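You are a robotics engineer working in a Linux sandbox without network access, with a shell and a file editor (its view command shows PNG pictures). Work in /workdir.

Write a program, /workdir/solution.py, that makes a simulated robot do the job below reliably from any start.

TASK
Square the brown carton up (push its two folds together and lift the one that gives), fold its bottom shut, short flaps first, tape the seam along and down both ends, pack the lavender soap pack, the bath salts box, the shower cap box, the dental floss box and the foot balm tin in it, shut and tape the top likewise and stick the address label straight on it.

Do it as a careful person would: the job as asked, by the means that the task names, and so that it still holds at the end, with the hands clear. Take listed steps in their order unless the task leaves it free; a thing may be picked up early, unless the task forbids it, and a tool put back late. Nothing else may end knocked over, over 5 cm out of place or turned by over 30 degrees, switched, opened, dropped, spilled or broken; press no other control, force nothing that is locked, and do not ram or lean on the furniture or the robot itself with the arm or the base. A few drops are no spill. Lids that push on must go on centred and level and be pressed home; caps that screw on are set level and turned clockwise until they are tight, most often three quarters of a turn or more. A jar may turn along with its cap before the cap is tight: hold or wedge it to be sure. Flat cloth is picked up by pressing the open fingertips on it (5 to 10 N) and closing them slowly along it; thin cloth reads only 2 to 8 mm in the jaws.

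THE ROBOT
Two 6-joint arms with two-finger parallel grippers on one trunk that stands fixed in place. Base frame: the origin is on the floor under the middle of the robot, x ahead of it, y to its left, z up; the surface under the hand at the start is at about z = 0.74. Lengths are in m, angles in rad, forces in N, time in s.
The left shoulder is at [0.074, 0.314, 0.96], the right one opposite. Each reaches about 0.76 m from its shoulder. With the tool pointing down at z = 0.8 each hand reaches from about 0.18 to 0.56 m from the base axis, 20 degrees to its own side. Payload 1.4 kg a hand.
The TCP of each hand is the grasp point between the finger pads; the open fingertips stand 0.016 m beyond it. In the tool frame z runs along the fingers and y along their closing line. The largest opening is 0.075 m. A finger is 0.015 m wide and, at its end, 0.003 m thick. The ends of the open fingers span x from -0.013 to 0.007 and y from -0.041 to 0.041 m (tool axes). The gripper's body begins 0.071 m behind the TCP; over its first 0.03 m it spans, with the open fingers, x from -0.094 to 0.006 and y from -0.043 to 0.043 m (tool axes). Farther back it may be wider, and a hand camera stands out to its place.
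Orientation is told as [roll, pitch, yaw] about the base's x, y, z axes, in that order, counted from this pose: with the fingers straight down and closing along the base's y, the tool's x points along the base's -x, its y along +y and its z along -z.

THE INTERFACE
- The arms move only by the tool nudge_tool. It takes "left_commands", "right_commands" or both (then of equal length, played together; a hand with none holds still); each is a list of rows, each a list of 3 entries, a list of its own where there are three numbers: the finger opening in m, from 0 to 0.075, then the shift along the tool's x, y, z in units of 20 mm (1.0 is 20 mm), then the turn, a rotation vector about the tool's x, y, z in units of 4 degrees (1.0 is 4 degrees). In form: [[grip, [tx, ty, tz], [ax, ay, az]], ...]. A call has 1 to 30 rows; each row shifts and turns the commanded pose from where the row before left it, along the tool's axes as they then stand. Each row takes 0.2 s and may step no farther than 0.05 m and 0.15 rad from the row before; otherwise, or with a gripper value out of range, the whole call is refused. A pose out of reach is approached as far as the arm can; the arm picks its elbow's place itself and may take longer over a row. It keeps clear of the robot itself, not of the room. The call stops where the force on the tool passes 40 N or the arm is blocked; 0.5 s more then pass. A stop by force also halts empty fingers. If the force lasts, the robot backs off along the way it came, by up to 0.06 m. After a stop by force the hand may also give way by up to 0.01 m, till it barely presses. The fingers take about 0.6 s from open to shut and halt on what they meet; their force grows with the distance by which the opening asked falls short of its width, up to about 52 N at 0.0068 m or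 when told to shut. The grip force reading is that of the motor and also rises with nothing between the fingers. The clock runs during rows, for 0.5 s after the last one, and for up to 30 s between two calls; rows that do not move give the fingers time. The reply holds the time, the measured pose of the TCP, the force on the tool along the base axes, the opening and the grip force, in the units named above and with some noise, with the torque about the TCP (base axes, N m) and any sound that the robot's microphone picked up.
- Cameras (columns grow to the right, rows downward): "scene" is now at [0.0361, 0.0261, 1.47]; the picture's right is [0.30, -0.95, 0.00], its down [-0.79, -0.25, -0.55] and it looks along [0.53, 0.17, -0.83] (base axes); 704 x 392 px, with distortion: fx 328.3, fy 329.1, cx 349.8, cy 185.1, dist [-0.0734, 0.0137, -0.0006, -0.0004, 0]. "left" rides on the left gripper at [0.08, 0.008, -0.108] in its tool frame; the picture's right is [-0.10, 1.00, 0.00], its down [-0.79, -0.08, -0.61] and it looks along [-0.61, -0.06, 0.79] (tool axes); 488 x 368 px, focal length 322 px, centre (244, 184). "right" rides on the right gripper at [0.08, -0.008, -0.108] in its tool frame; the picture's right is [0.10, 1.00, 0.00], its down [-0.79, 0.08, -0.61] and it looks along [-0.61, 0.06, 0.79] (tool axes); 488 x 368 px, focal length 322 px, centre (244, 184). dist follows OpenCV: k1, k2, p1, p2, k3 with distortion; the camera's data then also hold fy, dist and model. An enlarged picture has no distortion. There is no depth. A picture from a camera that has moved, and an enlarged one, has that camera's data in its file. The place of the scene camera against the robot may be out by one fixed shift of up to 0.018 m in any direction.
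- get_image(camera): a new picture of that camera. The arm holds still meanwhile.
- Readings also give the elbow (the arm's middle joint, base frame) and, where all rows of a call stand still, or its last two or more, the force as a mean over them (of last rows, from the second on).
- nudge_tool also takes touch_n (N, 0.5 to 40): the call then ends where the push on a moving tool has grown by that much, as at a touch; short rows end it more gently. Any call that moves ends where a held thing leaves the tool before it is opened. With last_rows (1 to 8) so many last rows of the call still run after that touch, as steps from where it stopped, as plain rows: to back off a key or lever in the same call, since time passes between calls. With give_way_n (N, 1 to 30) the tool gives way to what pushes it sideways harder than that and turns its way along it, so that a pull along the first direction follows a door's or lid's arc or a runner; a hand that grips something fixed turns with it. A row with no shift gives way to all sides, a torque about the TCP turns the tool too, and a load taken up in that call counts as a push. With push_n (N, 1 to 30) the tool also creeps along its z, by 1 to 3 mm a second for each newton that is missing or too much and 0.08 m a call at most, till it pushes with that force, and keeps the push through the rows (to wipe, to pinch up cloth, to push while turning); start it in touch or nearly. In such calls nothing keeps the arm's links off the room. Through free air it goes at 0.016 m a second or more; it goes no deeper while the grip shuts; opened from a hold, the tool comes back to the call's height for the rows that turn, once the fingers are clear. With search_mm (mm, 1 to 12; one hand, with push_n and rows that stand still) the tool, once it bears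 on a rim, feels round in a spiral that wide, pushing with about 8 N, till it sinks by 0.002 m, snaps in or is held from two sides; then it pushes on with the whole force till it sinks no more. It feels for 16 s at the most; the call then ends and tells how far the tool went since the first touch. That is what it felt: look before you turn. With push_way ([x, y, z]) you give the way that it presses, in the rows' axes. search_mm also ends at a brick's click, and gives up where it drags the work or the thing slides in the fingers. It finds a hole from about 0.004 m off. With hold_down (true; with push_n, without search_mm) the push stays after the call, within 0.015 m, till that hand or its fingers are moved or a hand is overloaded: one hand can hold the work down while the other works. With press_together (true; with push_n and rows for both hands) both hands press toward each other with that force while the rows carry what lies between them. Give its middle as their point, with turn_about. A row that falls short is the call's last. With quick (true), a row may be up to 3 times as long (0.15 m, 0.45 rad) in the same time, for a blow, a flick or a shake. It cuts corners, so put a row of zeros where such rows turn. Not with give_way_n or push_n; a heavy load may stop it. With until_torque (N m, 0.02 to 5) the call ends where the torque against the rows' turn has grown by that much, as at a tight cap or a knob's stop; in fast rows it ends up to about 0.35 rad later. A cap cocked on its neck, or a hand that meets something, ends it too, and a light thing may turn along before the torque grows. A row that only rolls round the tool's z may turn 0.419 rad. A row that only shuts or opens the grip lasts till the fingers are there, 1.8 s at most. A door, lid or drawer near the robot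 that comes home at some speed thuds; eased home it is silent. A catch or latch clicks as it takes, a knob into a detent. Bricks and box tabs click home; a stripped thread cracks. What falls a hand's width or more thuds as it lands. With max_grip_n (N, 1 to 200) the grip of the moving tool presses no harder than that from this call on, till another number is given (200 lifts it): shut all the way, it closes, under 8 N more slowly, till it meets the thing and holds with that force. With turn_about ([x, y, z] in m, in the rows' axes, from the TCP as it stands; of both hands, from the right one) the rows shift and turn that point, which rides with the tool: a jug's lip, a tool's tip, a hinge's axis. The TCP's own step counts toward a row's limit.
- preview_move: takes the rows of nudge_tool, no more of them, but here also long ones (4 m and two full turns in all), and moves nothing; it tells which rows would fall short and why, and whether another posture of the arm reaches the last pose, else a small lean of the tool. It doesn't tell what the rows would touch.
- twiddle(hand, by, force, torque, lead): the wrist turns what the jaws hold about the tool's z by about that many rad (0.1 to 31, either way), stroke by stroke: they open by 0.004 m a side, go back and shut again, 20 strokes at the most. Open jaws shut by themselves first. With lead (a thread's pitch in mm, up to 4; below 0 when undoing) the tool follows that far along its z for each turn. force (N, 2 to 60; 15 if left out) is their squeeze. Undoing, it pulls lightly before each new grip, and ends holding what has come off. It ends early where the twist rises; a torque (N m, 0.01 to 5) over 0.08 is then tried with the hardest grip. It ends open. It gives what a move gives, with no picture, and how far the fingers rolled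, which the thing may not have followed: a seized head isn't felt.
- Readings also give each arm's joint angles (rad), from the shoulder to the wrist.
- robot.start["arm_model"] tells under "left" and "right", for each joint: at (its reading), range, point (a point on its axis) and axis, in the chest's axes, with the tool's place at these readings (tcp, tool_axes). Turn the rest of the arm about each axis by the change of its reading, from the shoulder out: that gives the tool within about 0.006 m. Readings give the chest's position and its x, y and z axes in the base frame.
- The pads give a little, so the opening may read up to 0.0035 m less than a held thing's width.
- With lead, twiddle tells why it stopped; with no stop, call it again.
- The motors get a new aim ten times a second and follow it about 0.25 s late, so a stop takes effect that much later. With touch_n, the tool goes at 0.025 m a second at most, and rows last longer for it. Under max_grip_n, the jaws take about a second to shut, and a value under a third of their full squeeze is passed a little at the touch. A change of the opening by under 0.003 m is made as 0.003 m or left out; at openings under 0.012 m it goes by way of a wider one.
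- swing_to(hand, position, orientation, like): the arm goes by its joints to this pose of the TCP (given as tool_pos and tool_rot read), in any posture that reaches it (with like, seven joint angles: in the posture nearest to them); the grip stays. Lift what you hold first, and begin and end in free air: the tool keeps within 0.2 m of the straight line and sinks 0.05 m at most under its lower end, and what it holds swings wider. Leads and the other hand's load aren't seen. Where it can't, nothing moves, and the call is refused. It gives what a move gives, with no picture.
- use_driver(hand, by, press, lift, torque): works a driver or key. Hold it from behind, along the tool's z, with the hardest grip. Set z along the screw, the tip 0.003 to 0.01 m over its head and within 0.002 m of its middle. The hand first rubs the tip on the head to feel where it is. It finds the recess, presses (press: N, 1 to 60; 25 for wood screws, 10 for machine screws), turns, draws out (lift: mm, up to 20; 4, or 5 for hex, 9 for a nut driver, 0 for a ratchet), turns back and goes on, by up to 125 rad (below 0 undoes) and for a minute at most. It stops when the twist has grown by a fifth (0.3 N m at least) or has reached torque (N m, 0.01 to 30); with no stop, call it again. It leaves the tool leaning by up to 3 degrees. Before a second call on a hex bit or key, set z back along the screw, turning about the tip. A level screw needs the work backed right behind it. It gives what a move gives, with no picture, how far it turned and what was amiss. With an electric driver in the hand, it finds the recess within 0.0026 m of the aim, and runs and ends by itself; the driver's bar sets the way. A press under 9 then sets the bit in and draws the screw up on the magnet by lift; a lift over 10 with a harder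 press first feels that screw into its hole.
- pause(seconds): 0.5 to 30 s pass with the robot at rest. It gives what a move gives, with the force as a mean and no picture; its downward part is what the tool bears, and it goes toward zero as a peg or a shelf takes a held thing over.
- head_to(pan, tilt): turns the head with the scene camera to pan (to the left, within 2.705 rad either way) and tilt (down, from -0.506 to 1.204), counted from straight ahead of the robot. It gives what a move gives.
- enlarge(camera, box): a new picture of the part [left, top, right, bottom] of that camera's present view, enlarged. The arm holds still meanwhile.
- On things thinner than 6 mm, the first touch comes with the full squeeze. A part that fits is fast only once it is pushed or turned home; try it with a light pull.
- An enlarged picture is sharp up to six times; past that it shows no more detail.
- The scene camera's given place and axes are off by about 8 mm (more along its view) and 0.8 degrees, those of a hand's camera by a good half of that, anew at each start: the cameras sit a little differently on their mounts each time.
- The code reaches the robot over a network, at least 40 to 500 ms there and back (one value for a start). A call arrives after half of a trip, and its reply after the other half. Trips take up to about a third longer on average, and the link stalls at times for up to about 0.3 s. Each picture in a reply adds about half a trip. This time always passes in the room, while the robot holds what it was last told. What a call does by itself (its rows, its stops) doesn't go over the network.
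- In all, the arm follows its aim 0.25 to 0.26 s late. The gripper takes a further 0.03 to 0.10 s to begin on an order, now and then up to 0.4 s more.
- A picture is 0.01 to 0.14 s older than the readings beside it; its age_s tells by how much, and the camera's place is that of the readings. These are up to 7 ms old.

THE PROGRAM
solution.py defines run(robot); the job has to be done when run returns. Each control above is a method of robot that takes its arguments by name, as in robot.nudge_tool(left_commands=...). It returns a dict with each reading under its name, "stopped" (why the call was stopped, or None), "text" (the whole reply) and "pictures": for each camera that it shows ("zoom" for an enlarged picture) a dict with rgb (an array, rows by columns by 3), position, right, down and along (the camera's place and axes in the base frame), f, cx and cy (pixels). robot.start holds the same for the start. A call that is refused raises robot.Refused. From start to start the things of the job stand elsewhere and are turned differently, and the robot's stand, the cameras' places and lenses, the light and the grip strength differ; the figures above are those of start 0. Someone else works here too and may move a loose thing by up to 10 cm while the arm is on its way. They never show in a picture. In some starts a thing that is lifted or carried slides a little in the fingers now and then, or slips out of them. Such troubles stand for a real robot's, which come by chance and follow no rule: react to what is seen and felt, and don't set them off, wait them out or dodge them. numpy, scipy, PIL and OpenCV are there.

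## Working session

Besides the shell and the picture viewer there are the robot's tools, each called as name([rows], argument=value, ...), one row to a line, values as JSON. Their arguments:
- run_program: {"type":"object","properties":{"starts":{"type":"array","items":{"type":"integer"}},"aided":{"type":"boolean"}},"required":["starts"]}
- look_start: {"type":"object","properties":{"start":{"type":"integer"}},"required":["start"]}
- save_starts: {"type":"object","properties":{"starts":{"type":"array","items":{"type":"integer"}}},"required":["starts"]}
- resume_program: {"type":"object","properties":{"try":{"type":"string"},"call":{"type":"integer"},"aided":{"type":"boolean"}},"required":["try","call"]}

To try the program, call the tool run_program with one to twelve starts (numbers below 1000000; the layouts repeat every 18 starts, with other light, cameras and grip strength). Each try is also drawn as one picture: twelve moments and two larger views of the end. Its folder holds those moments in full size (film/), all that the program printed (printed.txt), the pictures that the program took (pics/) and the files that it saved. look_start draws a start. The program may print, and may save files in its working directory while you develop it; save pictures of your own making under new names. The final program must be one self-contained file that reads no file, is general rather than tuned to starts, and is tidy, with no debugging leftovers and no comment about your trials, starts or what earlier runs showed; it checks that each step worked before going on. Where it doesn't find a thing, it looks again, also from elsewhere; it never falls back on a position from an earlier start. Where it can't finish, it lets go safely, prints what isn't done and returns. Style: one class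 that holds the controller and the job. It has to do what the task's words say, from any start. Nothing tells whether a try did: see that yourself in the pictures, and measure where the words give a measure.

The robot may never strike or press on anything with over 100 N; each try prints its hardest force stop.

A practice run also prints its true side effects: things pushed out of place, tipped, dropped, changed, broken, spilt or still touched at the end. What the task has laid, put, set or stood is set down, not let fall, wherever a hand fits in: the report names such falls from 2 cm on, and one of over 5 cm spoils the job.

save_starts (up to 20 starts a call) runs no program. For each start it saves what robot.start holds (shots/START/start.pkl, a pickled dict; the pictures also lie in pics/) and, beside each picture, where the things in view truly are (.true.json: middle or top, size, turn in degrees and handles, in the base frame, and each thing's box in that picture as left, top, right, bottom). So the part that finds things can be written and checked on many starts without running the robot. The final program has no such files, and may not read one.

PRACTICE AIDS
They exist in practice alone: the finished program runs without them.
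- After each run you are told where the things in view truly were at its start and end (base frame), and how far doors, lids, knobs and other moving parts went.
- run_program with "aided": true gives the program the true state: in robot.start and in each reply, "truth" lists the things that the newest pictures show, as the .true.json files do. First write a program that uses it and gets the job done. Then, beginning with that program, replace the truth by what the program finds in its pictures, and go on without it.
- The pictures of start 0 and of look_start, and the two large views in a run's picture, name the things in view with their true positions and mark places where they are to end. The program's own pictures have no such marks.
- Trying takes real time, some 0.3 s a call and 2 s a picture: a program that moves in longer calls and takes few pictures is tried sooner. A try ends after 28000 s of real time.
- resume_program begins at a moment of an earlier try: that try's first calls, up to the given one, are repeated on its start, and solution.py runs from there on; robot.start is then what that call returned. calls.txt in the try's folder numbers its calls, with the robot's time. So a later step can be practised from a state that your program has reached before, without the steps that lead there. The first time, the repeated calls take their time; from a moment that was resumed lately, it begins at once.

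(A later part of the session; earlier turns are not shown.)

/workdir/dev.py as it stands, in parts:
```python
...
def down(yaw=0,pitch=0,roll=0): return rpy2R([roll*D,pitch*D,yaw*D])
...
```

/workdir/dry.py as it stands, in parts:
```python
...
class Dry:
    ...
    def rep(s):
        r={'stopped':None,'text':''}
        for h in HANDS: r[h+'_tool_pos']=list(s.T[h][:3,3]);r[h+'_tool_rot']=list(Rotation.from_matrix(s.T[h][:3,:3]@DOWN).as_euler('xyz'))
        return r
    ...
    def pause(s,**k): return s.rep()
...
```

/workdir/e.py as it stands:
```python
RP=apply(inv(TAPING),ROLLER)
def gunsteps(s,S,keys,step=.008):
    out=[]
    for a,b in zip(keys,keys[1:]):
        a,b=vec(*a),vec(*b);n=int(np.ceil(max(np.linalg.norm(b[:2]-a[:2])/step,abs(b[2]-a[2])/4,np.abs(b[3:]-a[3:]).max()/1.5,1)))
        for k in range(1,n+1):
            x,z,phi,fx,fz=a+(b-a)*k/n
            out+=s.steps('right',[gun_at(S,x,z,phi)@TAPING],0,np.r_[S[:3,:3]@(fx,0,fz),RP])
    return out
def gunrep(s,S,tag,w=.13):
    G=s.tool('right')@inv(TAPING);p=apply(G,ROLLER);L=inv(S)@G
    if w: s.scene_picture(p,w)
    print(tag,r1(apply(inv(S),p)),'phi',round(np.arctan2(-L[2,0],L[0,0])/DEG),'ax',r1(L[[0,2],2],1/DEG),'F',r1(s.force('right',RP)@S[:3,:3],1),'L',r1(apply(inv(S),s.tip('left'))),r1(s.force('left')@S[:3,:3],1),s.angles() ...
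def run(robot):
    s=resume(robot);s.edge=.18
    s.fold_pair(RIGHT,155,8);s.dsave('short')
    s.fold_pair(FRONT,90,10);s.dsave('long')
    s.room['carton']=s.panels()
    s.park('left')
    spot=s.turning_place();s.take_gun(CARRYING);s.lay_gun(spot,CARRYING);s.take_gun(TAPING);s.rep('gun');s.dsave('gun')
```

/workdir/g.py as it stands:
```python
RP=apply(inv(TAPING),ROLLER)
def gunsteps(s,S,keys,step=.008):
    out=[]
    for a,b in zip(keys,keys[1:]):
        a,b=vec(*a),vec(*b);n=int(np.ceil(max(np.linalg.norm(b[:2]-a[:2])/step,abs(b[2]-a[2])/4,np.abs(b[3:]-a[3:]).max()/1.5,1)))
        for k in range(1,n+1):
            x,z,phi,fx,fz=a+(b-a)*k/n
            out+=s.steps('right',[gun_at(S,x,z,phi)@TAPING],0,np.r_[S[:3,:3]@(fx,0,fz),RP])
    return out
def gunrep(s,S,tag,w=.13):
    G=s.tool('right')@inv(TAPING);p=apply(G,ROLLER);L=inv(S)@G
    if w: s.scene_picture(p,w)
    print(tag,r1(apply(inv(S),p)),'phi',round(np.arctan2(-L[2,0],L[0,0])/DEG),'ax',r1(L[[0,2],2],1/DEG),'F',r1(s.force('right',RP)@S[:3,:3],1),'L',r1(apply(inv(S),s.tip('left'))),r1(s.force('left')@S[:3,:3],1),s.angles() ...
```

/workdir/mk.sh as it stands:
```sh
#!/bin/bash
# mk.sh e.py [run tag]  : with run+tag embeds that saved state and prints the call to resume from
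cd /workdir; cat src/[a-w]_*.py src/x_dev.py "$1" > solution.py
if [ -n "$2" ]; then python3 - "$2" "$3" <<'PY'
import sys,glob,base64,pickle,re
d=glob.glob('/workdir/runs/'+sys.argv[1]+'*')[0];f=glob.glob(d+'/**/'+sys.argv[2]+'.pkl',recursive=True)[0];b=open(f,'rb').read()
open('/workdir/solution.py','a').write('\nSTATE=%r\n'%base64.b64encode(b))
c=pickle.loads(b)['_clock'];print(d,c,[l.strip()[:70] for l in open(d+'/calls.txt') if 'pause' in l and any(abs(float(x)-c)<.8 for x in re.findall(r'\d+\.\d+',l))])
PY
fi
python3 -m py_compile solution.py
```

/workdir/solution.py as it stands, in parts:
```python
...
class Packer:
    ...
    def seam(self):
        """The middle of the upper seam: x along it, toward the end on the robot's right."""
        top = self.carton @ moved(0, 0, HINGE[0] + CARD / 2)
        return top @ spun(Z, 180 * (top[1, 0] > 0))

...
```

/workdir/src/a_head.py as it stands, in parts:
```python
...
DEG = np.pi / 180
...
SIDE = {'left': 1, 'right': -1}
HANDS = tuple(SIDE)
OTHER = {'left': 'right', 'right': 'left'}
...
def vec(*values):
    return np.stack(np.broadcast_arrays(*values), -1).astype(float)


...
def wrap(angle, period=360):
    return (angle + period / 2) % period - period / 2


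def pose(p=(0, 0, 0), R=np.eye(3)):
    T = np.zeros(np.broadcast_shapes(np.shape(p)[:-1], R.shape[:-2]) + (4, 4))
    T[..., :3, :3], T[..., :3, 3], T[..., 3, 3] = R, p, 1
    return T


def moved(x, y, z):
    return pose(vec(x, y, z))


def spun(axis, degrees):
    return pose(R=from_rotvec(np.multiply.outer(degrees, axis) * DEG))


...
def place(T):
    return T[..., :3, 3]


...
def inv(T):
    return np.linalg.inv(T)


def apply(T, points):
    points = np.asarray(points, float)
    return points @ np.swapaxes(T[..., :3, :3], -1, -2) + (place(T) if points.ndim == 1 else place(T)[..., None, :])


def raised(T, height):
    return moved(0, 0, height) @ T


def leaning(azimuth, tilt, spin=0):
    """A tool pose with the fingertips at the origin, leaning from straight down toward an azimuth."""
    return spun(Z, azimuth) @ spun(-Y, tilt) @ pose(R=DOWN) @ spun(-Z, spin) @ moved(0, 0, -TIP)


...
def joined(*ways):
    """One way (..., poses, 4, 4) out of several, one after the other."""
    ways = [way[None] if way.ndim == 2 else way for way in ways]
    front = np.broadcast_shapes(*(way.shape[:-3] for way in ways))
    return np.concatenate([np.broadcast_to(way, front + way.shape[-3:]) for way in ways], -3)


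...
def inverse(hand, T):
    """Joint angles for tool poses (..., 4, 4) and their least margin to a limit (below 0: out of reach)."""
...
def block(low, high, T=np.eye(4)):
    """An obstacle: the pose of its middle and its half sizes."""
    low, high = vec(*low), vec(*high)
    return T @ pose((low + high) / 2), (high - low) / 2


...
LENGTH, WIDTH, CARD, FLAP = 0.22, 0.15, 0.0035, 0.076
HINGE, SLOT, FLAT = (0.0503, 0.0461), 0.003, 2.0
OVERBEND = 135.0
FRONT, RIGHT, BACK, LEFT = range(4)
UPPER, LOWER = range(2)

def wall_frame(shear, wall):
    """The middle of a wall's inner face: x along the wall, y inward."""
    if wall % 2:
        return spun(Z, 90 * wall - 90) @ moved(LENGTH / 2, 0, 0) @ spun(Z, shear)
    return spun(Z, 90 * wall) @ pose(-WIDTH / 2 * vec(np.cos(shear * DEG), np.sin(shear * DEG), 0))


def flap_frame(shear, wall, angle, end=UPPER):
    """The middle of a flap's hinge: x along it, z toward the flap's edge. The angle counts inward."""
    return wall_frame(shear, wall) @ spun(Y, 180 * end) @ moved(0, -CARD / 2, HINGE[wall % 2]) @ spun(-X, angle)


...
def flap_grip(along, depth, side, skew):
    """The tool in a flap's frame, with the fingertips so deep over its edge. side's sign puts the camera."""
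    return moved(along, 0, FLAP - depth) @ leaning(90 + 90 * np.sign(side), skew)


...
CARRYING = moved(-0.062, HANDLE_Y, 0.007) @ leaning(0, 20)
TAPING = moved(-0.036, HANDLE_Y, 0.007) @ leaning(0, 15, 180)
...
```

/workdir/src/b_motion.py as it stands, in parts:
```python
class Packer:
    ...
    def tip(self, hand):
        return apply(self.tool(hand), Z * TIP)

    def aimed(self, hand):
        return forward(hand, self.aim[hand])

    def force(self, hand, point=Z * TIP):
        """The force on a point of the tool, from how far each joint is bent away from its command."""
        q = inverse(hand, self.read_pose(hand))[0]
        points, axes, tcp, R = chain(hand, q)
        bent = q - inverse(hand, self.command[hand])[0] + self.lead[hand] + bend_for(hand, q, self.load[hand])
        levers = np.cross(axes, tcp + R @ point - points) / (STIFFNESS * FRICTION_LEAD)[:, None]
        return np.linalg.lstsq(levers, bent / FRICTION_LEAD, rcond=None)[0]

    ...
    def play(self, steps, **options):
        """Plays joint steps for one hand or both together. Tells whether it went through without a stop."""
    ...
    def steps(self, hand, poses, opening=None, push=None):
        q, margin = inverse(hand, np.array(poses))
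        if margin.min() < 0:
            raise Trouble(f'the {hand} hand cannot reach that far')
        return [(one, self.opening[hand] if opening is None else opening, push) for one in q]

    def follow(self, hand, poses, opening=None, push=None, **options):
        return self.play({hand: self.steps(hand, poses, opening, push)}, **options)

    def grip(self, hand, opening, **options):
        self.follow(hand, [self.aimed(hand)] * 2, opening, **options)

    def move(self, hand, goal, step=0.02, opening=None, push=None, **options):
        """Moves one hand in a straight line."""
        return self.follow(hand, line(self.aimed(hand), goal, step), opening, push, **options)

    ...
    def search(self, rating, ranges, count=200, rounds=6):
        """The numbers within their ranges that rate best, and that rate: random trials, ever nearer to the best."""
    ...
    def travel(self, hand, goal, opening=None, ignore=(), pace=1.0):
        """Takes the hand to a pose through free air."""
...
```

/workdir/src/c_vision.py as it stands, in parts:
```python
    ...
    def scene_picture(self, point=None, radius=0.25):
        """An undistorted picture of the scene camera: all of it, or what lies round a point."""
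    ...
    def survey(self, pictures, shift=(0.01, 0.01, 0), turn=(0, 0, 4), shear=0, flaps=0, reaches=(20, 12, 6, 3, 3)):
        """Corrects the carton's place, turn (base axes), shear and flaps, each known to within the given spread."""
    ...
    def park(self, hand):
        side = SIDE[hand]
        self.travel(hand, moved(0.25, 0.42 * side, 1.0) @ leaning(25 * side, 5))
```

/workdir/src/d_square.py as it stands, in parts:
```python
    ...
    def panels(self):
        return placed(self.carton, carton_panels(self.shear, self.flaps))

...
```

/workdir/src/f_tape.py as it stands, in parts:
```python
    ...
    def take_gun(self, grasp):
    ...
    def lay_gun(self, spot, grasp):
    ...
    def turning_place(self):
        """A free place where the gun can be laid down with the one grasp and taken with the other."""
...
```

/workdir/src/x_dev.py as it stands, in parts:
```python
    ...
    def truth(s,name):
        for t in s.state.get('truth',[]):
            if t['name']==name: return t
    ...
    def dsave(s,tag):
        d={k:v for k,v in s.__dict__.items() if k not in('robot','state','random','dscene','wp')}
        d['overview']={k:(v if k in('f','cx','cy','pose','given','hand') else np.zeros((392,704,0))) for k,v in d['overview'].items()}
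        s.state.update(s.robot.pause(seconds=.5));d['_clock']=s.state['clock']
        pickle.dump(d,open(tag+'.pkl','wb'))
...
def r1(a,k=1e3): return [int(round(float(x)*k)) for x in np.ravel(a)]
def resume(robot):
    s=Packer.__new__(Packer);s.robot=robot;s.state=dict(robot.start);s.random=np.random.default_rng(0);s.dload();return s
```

View /workdir/v/a.png

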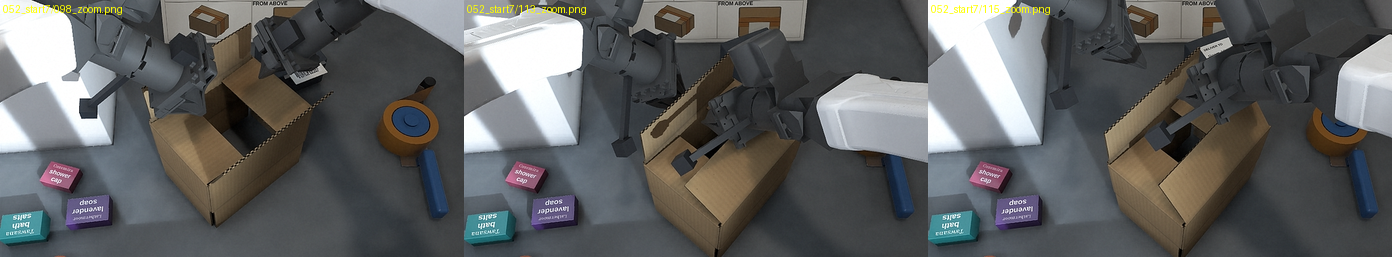

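```bash
cd /workdir && cat > src/e_fold.py <<'EOF'

    # ---------------------------------------------------------------- folding the flaps

    def flap_of(self, hand, first, angle):
        """The frame, at an angle, of that one of two opposite upper flaps which lies on a hand's side."""
        return self.carton @ flap_frame(self.shear, self.wall_of(hand, first), angle)

    def wall_of(self, hand, first):
        return max((first, first + 2), key=lambda wall: SIDE[hand] * (self.carton @ wall_frame(self.shear, wall))[1, 3])

    def reach_flaps(self, first, last_angle, reaches):
        """Brings the shut fingertips behind two opposite flaps. Gives their pose for a flap angle and a reach."""
        rests = {hand: self.flaps[UPPER, self.wall_of(hand, first)] for hand in HANDS}
        others = [panel for i, panel in enumerate(self.panels()[:8]) if i < 4 or (i - first) % 2]

        def toucher(hand, azimuth, spin, first_tilt, last_tilt):
            def tool(angle, reach=TOUCH, gap=0.0):
                tilt = first_tilt + (last_tilt - first_tilt) * np.clip((angle - last_angle + 65) / 65, 0, 1)
                point = self.flap_of(hand, first, angle) @ moved(0, -0.006 - gap, reach)
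                return pose(place(point)) @ leaning(azimuth, tilt) @ spun(Z, spin) @ moved(0, 0, 0.004)
            return tool

        def touchers(choice):
            return {hand: toucher(hand, *part) for hand, part in zip(HANDS, (choice[:4], choice[4:]))}

        def entry(hand, tool):
            return raised(tool(rests[hand], reaches[hand], 0.02), np.linspace(0.1 - reaches[hand], 0, 4))

        def rating(*choice):
            tools, rooms = touchers(choice), []
            angles = {hand: np.linspace(rests[hand], last_angle, 5) for hand in HANDS}
            ways = {hand: tools[hand](angles[hand]) for hand in HANDS}
            for hand in HANDS:
                own = [block((-0.1, 0.004, 0), (0.1, 0.005, FLAP), self.flap_of(hand, first, angle))
                       for angle in (angles[hand], rests[hand])]
                mate = inverse(OTHER[hand], ways[OTHER[hand]])[0]
                rooms += [self.rate(hand, ways[hand], opening=0, other=mate, more=others + own[:1]),
                          self.rate(hand, entry(hand, tools[hand])[:, ::3], opening=0, other=False,
                                    more=others + own[1:])]
            return np.min(rooms, 0)

        for hand in HANDS:
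            self.grip(hand, 0)
        choice, rate = self.search(rating, [(-180, 180), (-180, 180), (0, 45), (0, 45)] * 2, 300, 10)
        print('!fold', r1(choice, 1), r1([rate]))
        tools = touchers(choice)
        self.room['carton'] = self.panels()
        for hand in HANDS:
            self.travel(hand, entry(hand, tools[hand])[0])
        del self.room['carton']
        self.play({hand: self.steps(hand, joined(entry(hand, tools[hand]),
                                                 tools[hand](rests[hand], reaches[hand], vec(0.013, 0.007, 0.002))))
                   for hand in HANDS})
        return tools

    def bend_flaps(self, first, tools, angle, press=0.0):
        """The hands in tools bend their flaps in. A hand that is left over steadies the carton and presses down."""
        rests = {hand: self.flaps[UPPER, self.wall_of(hand, first)] for hand in tools}
        now, effort = dict(rests), dict.fromkeys(tools, FOLD_FORCE[first])
        for _ in range(10):
            steps = {}
            for hand, tool in tools.items():
                angles = np.linspace(now[hand], min(now[hand] + 28, min(now.values()) + 45, angle), 6)[1:]
                sizes = effort[hand] * np.clip((angles - rests[hand]) / 25, 0, 1)
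                pushes = self.flap_of(hand, first, angles)[:, :3, 1] * sizes[:, None]
                steps[hand] = self.steps(hand, tool(angles), push=pushes)
                if len(tools) == 1:
                    mate = OTHER[hand]
                    steps[mate] = [(self.aim[mate], 0, -push * (1, 1, 0) - press * Z) for push in pushes]
            self.play(steps)
            for hand in tools:
                _, inward, up = apply(inv(self.flap_of(hand, first, 0.0)), self.tip(hand))
                now[hand] = min(wrap(np.arctan2(inward, up) / DEG - 87) + 90, angle)
                felt = -self.force(hand) @ self.flap_of(hand, first, now[hand])[:3, 1]
                effort[hand] = np.clip(felt, 0.7 * FOLD_FORCE[first], 1.6 * FOLD_FORCE[first])
            print(r1(list(now.values()),1),r1(list(effort.values()),1),end=' ')
            if min(now.values()) > angle - 5:
                return

    def leave_flaps(self, first, tools, angle, seconds):
        """Holds two flaps at an angle till the creases have set, and lets them spring back."""
        self.robot.pause(seconds=seconds)
        self.rep('held',0)
        rest = 0.68 * angle - 9
        angles, sizes = np.linspace(angle, rest - 12, 10), FOLD_FORCE[first] * np.linspace(0.6, -0.3, 10).clip(0)
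        self.play({hand: self.steps(hand, tool(angles), push=self.flap_of(hand, first, angles)[:, :3, 1] * sizes[:, None])
                   + self.steps(hand, raised(tool(angles[-1]), vec(0.015, 0.04, 0.06))) for hand, tool in tools.items()})
        self.flaps[UPPER, [first, first + 2]] = rest
        self.survey([self.scene_picture(place(self.carton), 0.22)], (0.01, 0.01, 0), (0, 0, 5), 3,
                    [[6] * 4, [0] * 4], (30, 20, 12, 6, 3, 3))
        self.rep('let go',0)

    def fold_short_flaps(self, angle):
        tools = self.reach_flaps(RIGHT, angle, dict.fromkeys(HANDS, TOUCH))
        self.bend_flaps(RIGHT, tools, angle)
        self.leave_flaps(RIGHT, tools, angle, 8)

    def fold_long_flaps(self):
        tools = self.reach_flaps(FRONT, 90, {'left': 0.025, 'right': TOUCH})
        self.bend_flaps(FRONT, {'right': tools['right']}, 90)
        self.rep('one')
        self.follow('right', [tools['right'](88.0)] * 2, push=-9 * Z)
        rest = self.flaps[UPPER, self.wall_of('left', FRONT)]
        self.follow('left', tools['left'](rest, vec(0.025, 0.04, TOUCH, TOUCH), vec(0.015, 0.018, 0.015, 0.004)))
        self.bend_flaps(FRONT, {'left': tools['left']}, 90, 9)
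        self.play({hand: self.steps(hand, [tool(88.0)] * 2, push=-7 * Z) for hand, tool in tools.items()})
        self.leave_flaps(FRONT, tools, 90, 10)

    def seam(self):
        """The middle of the upper seam: x along it, toward the end on the robot's right."""
        top = self.carton @ moved(0, 0, HINGE[0] + CARD / 2)
        return top @ spun(Z, 180 * (top[1, 0] > 0))
EOF
python3 - <<'EOF'
p='/workdir/src/a_head.py';s=open(p).read()
s=s.replace("OVERBEND = 135.0\n","OVERBEND = 135.0\nTOUCH, FOLD_FORCE = 0.057, (6.0, 3.7)\n");open(p,'w').write(s)
p='/workdir/src/b_motion.py';s=open(p).read()
s=s.replace("        return [(one, self.opening[hand] if opening is None else opening, push) for one in q]","""        pushes = push if np.ndim(push) == 2 else [push] * len(q)
        return [(one, self.opening[hand] if opening is None else opening, push) for one, push in zip(q, pushes)]""");open(p,'w').write(s)
EOF
grep -n "pause" runs/052_start7/calls.txt | head -12
cat g.py - > e.py <<'EOF'
def run(robot):
    s=resume(robot);s.edge=.18
    s.fold_long_flaps();s.dsave('long')
    if s.truth('brown carton front bottom flap')['now']<35 and 'Dry' not in str(robot): return
    s.room['carton']=s.panels()
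    s.park('left')
    spot=s.turning_place();s.take_gun(CARRYING);s.lay_gun(spot,CARRYING);s.take_gun(TAPING);s.rep('gun');s.dsave('gun')
EOF
./mk.sh e.py 052 short && time python3 dry.py 7
```

```text
32:32 61.1 s pause
54:54 124.6 s pause
60:60 132.9 s pause
71:71 164.7 s pause
75:75 169.4 s pause
85:85 203.1 s pause
89:89 207.8 s pause
/workdir/runs/052_start7 169.4 ['75 169.4 s pause']
dry ok 28 calls ['!fold [-66, -69, 39, 45, 35, 51, 36, 30] [19]', '!park [307, -285] -68 [34]']
real	0m9.188s
user	0m8.610s
sys	0m0.392s
```

resume_program(try="052_start7", call=75, aided=true)

```text
start 7: the program ran to its end; ended at 217 s after 19 calls; force stops 0; side effects: none; picture: runs/053_start7/film.png
truly, at the start (base frame, m): brown carton middle [0.426, 0.039, 0.742], turned -92.0 degrees; lavender soap pack middle [0.353, 0.226, 0.754], turned 92.0 degrees; brown carton inside top [0.381, 0.041, 0.818], turned -92.0 degrees; bath salts box middle [0.33, 0.336, 0.759], turned 92.0 degrees; shower cap box middle [0.433, 0.288, 0.751], turned -112.0 degrees; dental floss box middle [0.385, 0.445, 0.75], turned 28.0 degrees; foot balm tin middle [0.248, 0.269, 0.752], turned 164.0 degrees; address label middle [0.635, -0.202, 0.815], turned -69.0 degrees; blue tape gun middle [0.433, -0.408, 0.769], turned -7.0 degrees; brown carton left bottom flap middle [0.342, 0.078, 0.748], turned to 0.0 degrees (shut 90.0, open 0.0); brown carton right bottom flap middle [0.333, -0.142, 0.744], turned to -0.0 degrees (shut 90.0, open 0.0); brown carton left wall middle [0.427, 0.074, 0.748], turned to 2.0 degrees (shut 90.0, open 0.0); brown carton front bottom flap middle [0.337, 0.043, 0.742], turned to 0.0 degrees (shut 90.0, open 0.0); brown carton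 right wall middle [0.418, -0.146, 0.744], turned to 2.0 degrees (shut 90.0, open 0.0); brown carton back bottom flap middle [0.331, -0.107, 0.751], turned to 0.0 degrees (shut 90.0, open 0.0); brown carton back wall middle [0.419, -0.111, 0.751], turned to 178.0 degrees (shut 90.0, open 0.0)
truly, at the end (base frame, m): brown carton middle [0.431, -0.042, 0.866], turned 132.0 degrees; lavender soap pack middle [0.353, 0.226, 0.754], turned 92.0 degrees; brown carton inside top [0.374, -0.093, 0.911], turned 132.0 degrees; bath salts box middle [0.33, 0.336, 0.759], turned 92.0 degrees; shower cap box middle [0.433, 0.288, 0.751], turned -112.0 degrees; dental floss box middle [0.385, 0.445, 0.75], turned 28.0 degrees; foot balm tin middle [0.248, 0.269, 0.752], turned 164.0 degrees; address label middle [0.635, -0.202, 0.815], turned -69.0 degrees; brown carton front bottom flap middle [0.43, -0.042, 0.955], turned to 1.2 degrees (shut 90.0, open 0.0); brown carton back bottom flap middle [0.334, -0.12, 0.942], turned to 50.0 degrees (shut 90.0, open 0.0); brown carton left bottom flap middle [0.422, -0.144, 0.909], turned to 96.1 degrees (shut 90.0, open 0.0); brown carton right bottom flap middle [0.321, -0.037, 0.91], turned to 94.7 degrees (shut 90.0, open 0.0); brown carton back wall middle [0.312, -0.139, 0.866], turned to 92.6 degrees (shut 90.0, open 0.0); brown carton left wall middle [0.446, -0.174, 0.866], turned to 87.4 degrees (shut 90.0, open 0.0); brown carton right wall middle [0.297, -0.007, 0.866], turned to 87.4 degrees (shut 90.0, open 0.0); brown carton front top flap middle [0.431, -0.041, 0.778], turned to -0.5 degrees (shut 90.0, open 0.0)
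truly, parts that move: brown carton left bottom flap turns from 90 (shut) to 0 (open) degrees: 0 at the start, 0 to 159.4 on the way, 96.1 at the end; brown carton right bottom flap turns from 90 (shut) to 0 (open) degrees: -0 at the start, -0 to 157.1 on the way, 94.7 at the end; brown carton left wall turns from 90 (shut) to 0 (open) degrees: 2 at the start, 2 to 91.8 on the way, 87.4 at the end; brown carton front bottom flap turns from 90 (shut) to 0 (open) degrees: 0 at the start, -0.9 to 2.9 on the way, 1.2 at the end; brown carton right wall turns from 90 (shut) to 0 (open) degrees: 2 at the start, 2 to 91.8 on the way, 87.4 at the end; brown carton back bottom flap turns from 90 (shut) to 0 (open) degrees: 0 at the start, -22.4 to 90.4 on the way, 50 at the end; brown carton back wall turns from 90 (shut) to 0 (open) degrees: 178 at the start, 88.2 to 178 on the way, 92.6 at the end; brown carton back top flap turns from 90 (shut) to 0 (open) degrees: -1.2 at the start, -1.3 to -0.4 on the way, -1.3 at the end
!fold [-66, -69, 39, 45, 35, 51, 36, 30] [19]
[14] [5] [44] [5] [78] [5] [90] [7] one l[-2,-79,69]F[-2,0,-2]w0.0 r[0,26,52]F[0,3,7]w0.0 BBF=90.4 BTF=-1.3 C[485,-4,866]y130t90 FBF=1.4 LBF=96.3 LW=87.5 RBF=94.8 RW=87.5 
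[52] [4] [90] [4] held l[24,-12,13]F[-1,1,0]w0.0 r[-2,40,32]F[0,0,2]w0.0 BBF=50.7 C[430,-41,868]y132t91 FBF=1.2 FTF=-0.5 LBF=96.1 LW=87.4 RBF=94.7 RW=87.4 
!survey [399, -64, 866] [132, 88] [52, 96, 52, 96, 0, 0, 0, 0] [38] front [458, -15, 866]
let go l[-9,-79,154]F[-1,0,-1]w0.0 r[0,8,150]F[0,0,0]w0.0 BBF=50 C[431,-42,866]y132t90 FBF=1.2 FTF=-0.5 LBF=96.1 LW=87.4 RBF=94.7 RW=87.4
```

```bash
cd /workdir && cat > src/e_fold.py <<'EOF'

    # ---------------------------------------------------------------- folding the flaps

    def facing_walls(self, first):
        """Two opposite walls, each for the hand on whose side it lies."""
        return dict(zip(HANDS, sorted((first, first + 2),
                                      key=lambda wall: -(self.carton @ wall_frame(self.shear, wall))[1, 3])))

    def flap(self, wall, angle):
        return self.carton @ flap_frame(self.shear, wall, angle)

    def reach_flaps(self, walls, benders, last_angle):
        """Brings the benders' shut fingertips behind their flaps, and a hand that is left over against its wall.

        Gives for each hand its pose as a function of the flap's angle.
        """
        rests = {hand: self.flaps[UPPER, wall] for hand, wall in walls.items()}
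        sweeps = {hand: np.linspace(rests[hand], last_angle, 5) * (hand in benders) for hand in HANDS}
        panels = self.panels()[:8]
        others = [panel for i, panel in enumerate(panels) if i - 4 not in [walls[hand] for hand in benders]]

        def toucher(hand, azimuth, spin, first_tilt, last_tilt):
            def tool(angle, gap=0.0):
                tilt = first_tilt + (last_tilt - first_tilt) * np.clip((angle - last_angle + 65) / 65, 0, 1)
                point = self.flap(walls[hand], angle) @ moved(0, -0.006 - gap, TOUCH if hand in benders else -0.006)
                return pose(place(point)) @ leaning(azimuth, tilt) @ spun(Z, spin) @ moved(0, 0, 0.004)
            return tool

        def touchers(choice):
            return {hand: toucher(hand, *part) for hand, part in zip(HANDS, (choice[:4], choice[4:]))}

        def rating(*choice):
            tools, rooms = touchers(choice), []
            ways = {hand: tools[hand](sweeps[hand]) for hand in HANDS}
            for hand in HANDS:
                own = block((-0.1, 0.004, 0), (0.1, 0.005, FLAP), self.flap(walls[hand], sweeps[hand]))
                mate = inverse(OTHER[hand], ways[OTHER[hand]])[0]
                entry = tools[hand](sweeps[hand][0], 0.025) @ moved(0, 0, vec(0, -0.035))
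                rooms += [self.rate(hand, ways[hand], opening=0, other=mate, more=others + [own] * (hand in benders)),
                          self.rate(hand, entry, (), opening=0, other=False, more=panels)]
            return np.min(rooms, 0)

        self.play({hand: [(self.aim[hand], 0, None)] for hand in HANDS})
        choice, rate = self.search(rating, [(-180, 180), (-180, 180), (0, 50), (0, 45)] * 2, 300, 10)
        print('!fold', r1(choice, 1), r1([rate]))
        tools = touchers(choice)
        self.room['carton'] = self.panels()
        entries = {hand: joined(tools[hand](sweeps[hand][0], 0.025) @ moved(0, 0, vec(-0.035, -0.017)),
                                tools[hand](sweeps[hand][0], vec(0.025, 0.016, 0.008, 0.002))) for hand in HANDS}
        for hand in HANDS:
            self.travel(hand, entries[hand][0])
        del self.room['carton']
        self.play({hand: self.steps(hand, entries[hand]) for hand in HANDS})
        return tools

    def fold(self, first, benders, angle, seconds):
        """Bends one or both of two opposite flaps in to an angle, holds them till the creases set, and lets go."""
        walls, usual = self.facing_walls(first), FOLD_FORCE[first]
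        tools = self.reach_flaps(walls, benders, angle)
        rests = {hand: self.flaps[UPPER, walls[hand]] for hand in benders}
        now, effort = dict(rests), dict.fromkeys(benders, usual)

        def sweep(angles, sizes):
            steps = {}
            for hand in benders:
                pushes = self.flap(walls[hand], angles[hand])[:, :3, 1] * sizes[hand][:, None]
                steps[hand] = self.steps(hand, tools[hand](angles[hand]), push=pushes)
                if OTHER[hand] not in benders:
                    backing = np.where(angles[hand][:, None] < 90, -pushes * (1, 1, 0), 0)
                    steps[OTHER[hand]] = [(self.aim[OTHER[hand]], 0, push) for push in backing]
            self.play(steps)

        for _ in range(10):
            angles = {hand: np.linspace(now[hand], min(now[hand] + 28, min(now.values()) + 45, angle), 6)[1:]
                      for hand in benders}
            sweep(angles, {hand: effort[hand] * np.clip((angles[hand] - rests[hand]) / 25, 0, 1) for hand in benders})
            for hand in benders:
                _, inward, up = apply(inv(self.flap(walls[hand], 0.0)), self.tip(hand))
                now[hand] = min(wrap(np.arctan2(inward, up) / DEG - 87) + 90, angle)
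                felt = -self.force(hand) @ self.flap(walls[hand], now[hand])[:3, 1]
                effort[hand] = np.clip(felt, 0.7 * usual, 1.6 * usual)
            print(r1(list(now.values()),1),r1(list(effort.values()),1),end=' ')
            if min(now.values()) > angle - 5:
                break
        self.robot.pause(seconds=seconds)
        self.rep('held',0)
        rest = 0.68 * angle - 9
        sweep(dict.fromkeys(benders, np.linspace(angle, rest - 12, 10)),
              dict.fromkeys(benders, usual * np.linspace(0.6, -0.3, 10).clip(0)))
        self.play({hand: self.steps(hand, raised(self.aimed(hand), vec(0.015, 0.04, 0.06)) if hand in benders
                                    else tools[hand](0.0, 0.02) @ moved(0, 0, vec(0, -0.02, -0.035))) for hand in HANDS})
        self.flaps[UPPER, [walls[hand] for hand in benders]] = rest
        self.survey([self.scene_picture(place(self.carton), 0.22)], (0.012, 0.012, 0), (0, 0, 5), 3,
                    [[6] * 4, [0] * 4], (30, 20, 12, 6, 3, 3))
        self.rep('let go',0)

    def fold_flaps(self):
        self.fold(RIGHT, HANDS, 155, 8)
        self.fold_long_flaps()

    def fold_long_flaps(self):
        walls = self.facing_walls(FRONT)
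        for hand in sorted(HANDS, key=lambda hand: self.flaps[UPPER, walls[hand]]):
            self.fold(FRONT, [hand], 90, 6)

    def seam(self):
        """The middle of the upper seam: x along it, toward the end on the robot's right."""
        top = self.carton @ moved(0, 0, HINGE[0] + CARD / 2)
        return top @ spun(Z, 180 * (top[1, 0] > 0))
EOF
./mk.sh e.py 052 short && time python3 dry.py 7
```

```text
/workdir/runs/052_start7 169.4 ['75 169.4 s pause']
dry ok 31 calls ['!fold [-84, -117, 30, 1, 37, 46, 39, 17] [12]', '!fold [-69, -73, 36, 28, 52, 73, 30, 15] [20]', '!park [415, -322] 69 [34]']
real	0m15.945s
user	0m15.485s
sys	0m0.431s
```

resume_program(try="052_start7", call=75, aided=true)

```text
start 7: the program ran to its end; ended at 234 s after 24 calls; force stops 0; side effects: pc carton back bottom is still touched; picture: runs/054_start7/film.png
truly, at the start (base frame, m): brown carton middle [0.426, 0.039, 0.742], turned -92.0 degrees; lavender soap pack middle [0.353, 0.226, 0.754], turned 92.0 degrees; brown carton inside top [0.381, 0.041, 0.818], turned -92.0 degrees; bath salts box middle [0.33, 0.336, 0.759], turned 92.0 degrees; shower cap box middle [0.433, 0.288, 0.751], turned -112.0 degrees; dental floss box middle [0.385, 0.445, 0.75], turned 28.0 degrees; foot balm tin middle [0.248, 0.269, 0.752], turned 164.0 degrees; address label middle [0.635, -0.202, 0.815], turned -69.0 degrees; blue tape gun middle [0.433, -0.408, 0.769], turned -7.0 degrees; brown carton left bottom flap middle [0.342, 0.078, 0.748], turned to 0.0 degrees (shut 90.0, open 0.0); brown carton right bottom flap middle [0.333, -0.142, 0.744], turned to -0.0 degrees (shut 90.0, open 0.0); brown carton left wall middle [0.427, 0.074, 0.748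], turned to 2.0 degrees (shut 90.0, open 0.0); brown carton front bottom flap middle [0.337, 0.043, 0.742], turned to 0.0 degrees (shut 90.0, open 0.0); brown carton right wall middle [0.418, -0.146, 0.744], turned to 2.0 degrees (shut 90.0, open 0.0); brown carton back bottom flap middle [0.331, -0.107, 0.751], turned to 0.0 degrees (shut 90.0, open 0.0); brown carton back wall middle [0.419, -0.111, 0.751], turned to 178.0 degrees (shut 90.0, open 0.0)
truly, at the end (base frame, m): brown carton middle [0.418, -0.069, 0.917], turned 129.0 degrees; lavender soap pack middle [0.353, 0.226, 0.754], turned 92.0 degrees; brown carton inside top [0.349, -0.124, 0.927], turned 129.0 degrees; bath salts box middle [0.33, 0.336, 0.759], turned 92.0 degrees; shower cap box middle [0.433, 0.288, 0.751], turned -112.0 degrees; foot balm tin middle [0.248, 0.269, 0.752], turned 164.0 degrees; address label middle [0.635, -0.202, 0.815], turned -69.0 degrees; brown carton back bottom flap middle [0.282, -0.169, 0.938], turned to 11.6 degrees (shut 90.0, open 0.0); brown carton left bottom flap middle [0.395, -0.178, 0.926], turned to 95.8 degrees (shut 90.0, open 0.0); brown carton right bottom flap middle [0.3, -0.064, 0.925], turned to 94.5 degrees (shut 90.0, open 0.0); brown carton back wall middle [0.304, -0.151, 0.855], turned to 92.6 degrees (shut 90.0, open 0.0); brown carton front bottom flap middle [0.389, -0.092, 0.998], turned to 1.1 degrees (shut 90.0, open 0.0); brown carton left wall middle [0.431, -0.197, 0.886], turned to 87.4 degrees (shut 90.0, open 0.0); brown carton right wall middle [0.292, -0.022, 0.886], turned to 87.4 degrees (shut 90.0, open 0.0); brown carton back top flap middle [0.334, -0.127, 0.774], turned to 2.8 degrees (shut 90.0, open 0.0); brown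 carton front top flap middle [0.446, -0.046, 0.836], turned to 0.6 degrees (shut 90.0, open 0.0)
truly, parts that move: brown carton left bottom flap turns from 90 (shut) to 0 (open) degrees: 0 at the start, 0 to 96.4 on the way, 95.8 at the end; brown carton right bottom flap turns from 90 (shut) to 0 (open) degrees: -0 at the start, -0 to 94.9 on the way, 94.5 at the end; brown carton left wall turns from 90 (shut) to 0 (open) degrees: 2 at the start, 2 to 89.7 on the way, 87.4 at the end; brown carton front bottom flap turns from 90 (shut) to 0 (open) degrees: 0 at the start, -0.9 to 9 on the way, 1.1 at the end; brown carton right wall turns from 90 (shut) to 0 (open) degrees: 2 at the start, 2 to 89.7 on the way, 87.4 at the end; brown carton back bottom flap turns from 90 (shut) to 0 (open) degrees: 0 at the start, -22.4 to 32.5 on the way, 11.6 at the end; brown carton back wall turns from 90 (shut) to 0 (open) degrees: 178 at the start, 90.3 to 178 on the way, 92.6 at the end; brown carton right top flap turns from 90 (shut) to 0 (open) degrees: 1.2 at the start, 1.2 to 1.2 on the way, 1.2 at the end
!fold [-84, -117, 30, 1, 37, 46, 39, 17] [12]
[9] [6] [27] [7] [35] [10] [41] [10] [90] [5] held l[-2,-96,38]F[-1,-5,-1]w0.0 r[-2,69,48]F[0,7,5]w0.0 BBF=28.3 BTF=-0.5 C[505,6,866]y129t90 FBF=1.4 FTF=7.2 LBF=96.2 RBF=94.7 RW=87.4 
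!survey [421, -50, 866] [129, 88] [3, 96, 52, 96, 0, 0, 0, 0] [97] front [482, -4, 866]
let go l[7,-118,79]F[0,0,0]w0.0 r[2,34,150]F[0,-1,-1]w0.0 BBF=4.3 C[487,-4,866]y130t90 FBF=1.3 FTF=1.2 LBF=95.9 LW=87.4 RBF=94.5 RW=87.4 
!fold [-72, -80, 36, 21, 50, 28, 49, 23] [23]
[57] [4] [90] [4] held l[7,-19,42]F[0,0,1]w0.0 r[3,71,49]F[1,-3,-1]w0.0 BBF=11.9 C[440,-50,901]y129t105 FBF=1.5 FTF=0.6 LBF=95.8 LW=87.4 RBF=94.5 RW=87.4 
!survey [422, -71, 866] [124, 87] [52, 96, 51, 96, 0, 0, 0, 0] [15] front [487, -31, 866]
let go l[18,-56,155]F[0,0,0]w0.0 r[2,110,65]F[0,0,0]w0.0 BBF=11.6 BTF=2.8 C[418,-69,917]y129t114 FBF=1.1 LBF=95.8 LW=87.4 RBF=94.5 RW=87.4
```

```bash
cd /workdir && python3 - <<'EOF'
p='src/e_fold.py';s=open(p).read()
s=s.replace("sweeps = {hand: np.linspace(rests[hand], last_angle, 5) * (hand in benders) for hand in HANDS}","sweeps = {hand: np.linspace(rests[hand], last_angle if hand in benders else rests[hand], 5) for hand in HANDS}")
s=s.replace("if i - 4 not in [walls[hand] for hand in benders]]","if i - 4 not in walls.values()]")
s=s.replace("TOUCH if hand in benders else -0.006","TOUCH if hand in benders else 0.03")
s=s.replace("more=others + [own] * (hand in benders))","more=others + [own])")
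s=s.replace("""Brings the benders' shut fingertips behind their flaps, and a hand that is left over against its wall.""","""Brings the shut fingertips behind two opposite flaps: high up to bend one, low down to back the carton.""")
s=s.replace("""                    backing = np.where(angles[hand][:, None] < 90, -pushes * (1, 1, 0), 0)
                    steps[OTHER[hand]] = [(self.aim[OTHER[hand]], 0, push) for push in backing]""","""                    steps[OTHER[hand]] = [(self.aim[OTHER[hand]], 0, -push * (1, 1, 0)) for push in pushes]""")
a=s.index("        self.play({hand: self.steps(hand, raised(self.aimed(hand), vec(0.015");b=s.index("        self.flaps[UPPER, [walls[hand] for hand in benders]] = rest")
s=s[:a]+'''        lasts = {hand: rest - 12 if hand in benders else self.flaps[UPPER, walls[hand]] for hand in HANDS}
        self.play({hand: self.steps(hand, tools[hand](lasts[hand], 0.015) @ moved(0, 0, vec(0, -0.02, -0.04)))
                   for hand in HANDS})
'''+s[b:]
s=s.replace("""        for hand in sorted(HANDS, key=lambda hand: self.flaps[UPPER, walls[hand]]):
            self.fold(FRONT, [hand], 90, 6)""","""        for hand in sorted(HANDS, key=lambda hand: self.flaps[UPPER, walls[hand]]):
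            self.fold(FRONT, [hand], 50, 2)
        self.fold(FRONT, HANDS, 90, 10)""")
s=s.replace("        self.rep('held',0)\n","        self.rep('held',.2)\n")
open(p,'w').write(s)
EOF
./mk.sh e.py 052 short && time python3 dry.py 7
```

```text
/workdir/runs/052_start7 169.4 ['75 169.4 s pause']
dry ok 37 calls ['!fold [-74, -107, 30, 32, 20, 78, 35, 33] [15]', '!fold [-69, -74, 39, 26, 83, -12, 40, 28] [20]', '!fold [-74, -41, 42, 44, 5, 74, 22, 40] [25]', '!park [302, -386] -96 [34]']
real	0m17.432s
user	0m17.148s
sys	0m0.407s
```

resume_program(try="052_start7", call=75, aided=true)

```text
start 7: the program ran to its end; ended at 262 s after 37 calls; force stops 0; side effects: none; picture: runs/055_start7/film.png
truly, at the start (base frame, m): brown carton middle [0.426, 0.039, 0.742], turned -92.0 degrees; lavender soap pack middle [0.353, 0.226, 0.754], turned 92.0 degrees; brown carton inside top [0.381, 0.041, 0.818], turned -92.0 degrees; bath salts box middle [0.33, 0.336, 0.759], turned 92.0 degrees; shower cap box middle [0.433, 0.288, 0.751], turned -112.0 degrees; dental floss box middle [0.385, 0.445, 0.75], turned 28.0 degrees; foot balm tin middle [0.248, 0.269, 0.752], turned 164.0 degrees; address label middle [0.635, -0.202, 0.815], turned -69.0 degrees; blue tape gun middle [0.433, -0.408, 0.769], turned -7.0 degrees; brown carton left bottom flap middle [0.342, 0.078, 0.748], turned to 0.0 degrees (shut 90.0, open 0.0); brown carton right bottom flap middle [0.333, -0.142, 0.744], turned to -0.0 degrees (shut 90.0, open 0.0); brown carton left wall middle [0.427, 0.074, 0.748], turned to 2.0 degrees (shut 90.0, open 0.0); brown carton front bottom flap middle [0.337, 0.043, 0.742], turned to 0.0 degrees (shut 90.0, open 0.0);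 brown carton right wall middle [0.418, -0.146, 0.744], turned to 2.0 degrees (shut 90.0, open 0.0); brown carton back bottom flap middle [0.331, -0.107, 0.751], turned to 0.0 degrees (shut 90.0, open 0.0); brown carton back wall middle [0.419, -0.111, 0.751], turned to 178.0 degrees (shut 90.0, open 0.0)
truly, at the end (base frame, m): brown carton middle [0.406, -0.055, 0.866], turned 131.0 degrees; lavender soap pack middle [0.353, 0.226, 0.754], turned 92.0 degrees; brown carton inside top [0.348, -0.106, 0.911], turned 131.0 degrees; bath salts box middle [0.33, 0.336, 0.759], turned 92.0 degrees; shower cap box middle [0.433, 0.288, 0.751], turned -112.0 degrees; dental floss box middle [0.385, 0.445, 0.75], turned 28.0 degrees; foot balm tin middle [0.248, 0.269, 0.752], turned 164.0 degrees; address label middle [0.635, -0.202, 0.815], turned -69.0 degrees; brown carton front bottom flap middle [0.405, -0.056, 0.955], turned to 1.4 degrees (shut 90.0, open 0.0); brown carton back bottom flap middle [0.305, -0.135, 0.945], turned to 42.3 degrees (shut 90.0, open 0.0); brown carton right bottom flap middle [0.296, -0.049, 0.91], turned to 94.7 degrees (shut 90.0, open 0.0); brown carton left bottom flap middle [0.396, -0.158, 0.909], turned to 96.0 degrees (shut 90.0, open 0.0); brown carton back wall middle [0.286, -0.151, 0.866], turned to 92.6 degrees (shut 90.0, open 0.0); brown carton right wall middle [0.273, -0.019, 0.866], turned to 87.4 degrees (shut 90.0, open 0.0); brown carton left wall middle [0.419, -0.188, 0.866], turned to 87.4 degrees (shut 90.0, open 0.0); brown carton front top flap middle [0.406, -0.055, 0.778], turned to -0.3 degrees (shut 90.0, open 0.0)
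truly, parts that move: brown carton left bottom flap turns from 90 (shut) to 0 (open) degrees: 0 at the start, 0 to 96.4 on the way, 96 at the end; brown carton right bottom flap turns from 90 (shut) to 0 (open) degrees: -0 at the start, -0 to 94.9 on the way, 94.7 at the end; brown carton left wall turns from 90 (shut) to 0 (open) degrees: 2 at the start, 2 to 89.7 on the way, 87.4 at the end; brown carton front bottom flap turns from 90 (shut) to 0 (open) degrees: 0 at the start, -0.9 to 13.5 on the way, 1.4 at the end; brown carton right wall turns from 90 (shut) to 0 (open) degrees: 2 at the start, 2 to 89.7 on the way, 87.4 at the end; brown carton back bottom flap turns from 90 (shut) to 0 (open) degrees: 0 at the start, -22.4 to 60.6 on the way, 42.3 at the end; brown carton back wall turns from 90 (shut) to 0 (open) degrees: 178 at the start, 90.3 to 178 on the way, 92.6 at the end; brown carton right top flap turns from 90 (shut) to 0 (open) degrees: 1.2 at the start, 1.2 to 1.2 on the way, 1.2 at the end
!fold [-74, -107, 30, 32, 20, 78, 35, 33] [15]
[13] [5] [43] [4] [50] [4] held l[-2,-74,73]F[-2,-1,-2]w0.0 r[-1,35,87]F[0,3,3]w0.0 BBF=56 C[488,-11,866]y124t90 FBF=3.2 FTF=4.1 LBF=96.2 LW=88.7 RBF=94.7 RW=88.7 
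!survey [419, -52, 866] [124, 89] [3, 96, 25, 97, 0, 0, 0, 0] [96] front [483, -11, 866]
let go l[25,-112,103]F[-1,0,-2]w0.0 r[5,93,139]F[0,0,0]w0.0 BBF=29.4 C[489,-11,866]y124t90 FBF=1.5 FTF=2.1 LBF=96.2 LW=88.7 RBF=94.7 RW=88.7 
!fold [-75, -75, 37, 44, 54, -22, 36, 30] [22]
[24] [7] [41] [9] [50] [9] held l[3,-52,71]F[1,-8,5]w0.0 r[-1,58,83]F[0,4,0]w0.0 BBF=55.1 C[462,-21,866]y128t90 FBF=9.1 FTF=-1.5 LBF=96.1 LW=87.4 RBF=94.7 RW=87.4 
!survey [399, -62, 866] [128, 88] [3, 96, 25, 97, 0, 0, 0, 0] [100] front [461, -17, 866]
let go l[10,-116,128]F[-1,0,-2]w0.0 r[-3,79,116]F[0,0,-1]w0.0 BBF=30.3 C[465,-18,866]y128t90 FBF=1.5 LBF=96.1 LW=87.4 RBF=94.7 RW=87.4 
!fold [-81, -86, 39, 41, -5, 48, 22, 45] [25]
[31, 48] [6, 4] [85, 82] [4, 4] [90, 90] [4, 4] held l[9,-19,24]F[-1,1,-1]w0.0 r[2,24,45]F[0,-2,0]w0.0 BBF=54.7 C[406,-57,868]y131t91 FBF=1.4 FTF=-1.4 LBF=96 LW=87.4 RBF=94.7 RW=87.4 
!survey [383, -95, 866] [131, 87] [52, 96, 52, 97, 0, 0, 0, 0] [38] front [444, -48, 866]
let go l[28,-101,129]F[-1,0,-1]w0.0 r[30,35,139]F[0,0,-1]w0.0 BBF=42.3 C[406,-55,866]y131t90 FBF=1.4 LBF=96 LW=87.4 RBF=94.7 RW=87.4
```

```bash
cd /workdir && python3 - <<'EOF'
p='src/e_fold.py';s=open(p).read()
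a=s.index("    def fold_flaps(self):");b=s.index("    def seam(self):")
s=s[:a]+'''    def crease(self, wall):
        """Grips a long flap and bends it in as far as the hand can, pressing the carton onto the table."""
        rest = self.flaps[UPPER, wall]
        others = [panel for i, panel in enumerate(self.panels()[:8]) if i != 4 + wall]

        def way(along, side, skew, angle, shares):
            return self.flap(wall, rest + (angle - rest) * shares) @ flap_grip(along, 0.027, side, skew)

        def best(hand):
            def rating(*choice):
                poses = way(*choice, np.linspace(0, 1, 4))
                room = np.minimum(self.rate(hand, poses, (), -8 * Z, opening=0.004, other=False, more=others),
                                  self.rate(hand, poses[:, :3] @ moved(0, 0, -0.045), (), opening=0.03, other=False))
                return np.minimum(room, 0.006) * 1e4 + choice[3][:, 0] - 0.05 * np.abs(choice[2][:, 0])
            return self.search(rating, [(-0.085, 0.085), (-1, 1), (-70, 70), (40, 78)])

        plans = {hand: best(hand) for hand in HANDS}
        print('!crease', {h[0]: (r1(c[:1]), r1(c[1:], 1), round(r)) for h, (c, r) in plans.items()})
        hand = max(HANDS, key=lambda hand: plans[hand][1])
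        choice = plans[hand][0]
        angle, start = choice[3], way(*choice, 0.0)
        self.room['carton'] = self.panels()
        self.park(OTHER[hand])
        self.travel(hand, start @ moved(0, 0, -0.05), 0.03)
        del self.room['carton']
        self.move(hand, start, 0.01)
        self.grip(hand, 0)
        self.rep('grip',0)
        hinge, axis = apply(inv(flap_grip(choice[0], 0.027, *choice[1:3])), (choice[0], 0, 0)), self.flap(wall, 0)[:3, 0]
        shares = np.linspace(0, 1, 16)
        pushes = [np.r_[-8 * Z, hinge, -axis * min(share * 2, 0.4)] for share in shares]
        self.follow(hand, way(*choice, shares), push=np.array(pushes))
        self.robot.pause(seconds=6)
        self.rep('bent',.2)
        self.flaps[UPPER, wall] = 0.68 * angle - 9
        shares = np.linspace(1, (self.flaps[UPPER, wall] - rest) / (angle - rest), 8)
        self.follow(hand, way(*choice, shares), push=np.outer(np.linspace(0.7, 0, 8), np.r_[-8 * Z, 0, 0, 0, -axis * 0.4]) + np.r_[0, 0, 0, hinge, 0, 0, 0])
        self.grip(hand, 0.022)
        self.move(hand, self.aimed(hand) @ moved(0, 0, -0.045), 0.012)
        self.survey([self.scene_picture(place(self.carton), 0.22)], (0.012, 0.012, 0), (0, 0, 5), 3,
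                    [[6] * 4, [0] * 4], (30, 20, 12, 6, 3, 3))
        self.rep('let go',0)

    def fold_long_flaps(self):
        self.crease(FRONT)
        self.crease(BACK)
        if self.flaps[UPPER, ::2].min() < 38:
            self.fold(FRONT, HANDS, 90, 10)

'''+s[b:]
open(p,'w').write(s)
EOF
./mk.sh e.py 052 short && time python3 dry.py 7
```

```text
/workdir/runs/052_start7 169.4 ['75 169.4 s pause']
dry ok 30 calls ["!crease {'l': ([85], [0, 69, 76], 133), 'r': ([-85], [-1, -37, 78], -627)}", "!crease {'l': ([-85], [-1, 70, 76], 133), 'r': ([85], [1, -70, 40], -464)}", '!park [334, -342] -66 [34]']
real	0m9.286s
user	0m7.349s
sys	0m0.414s
```

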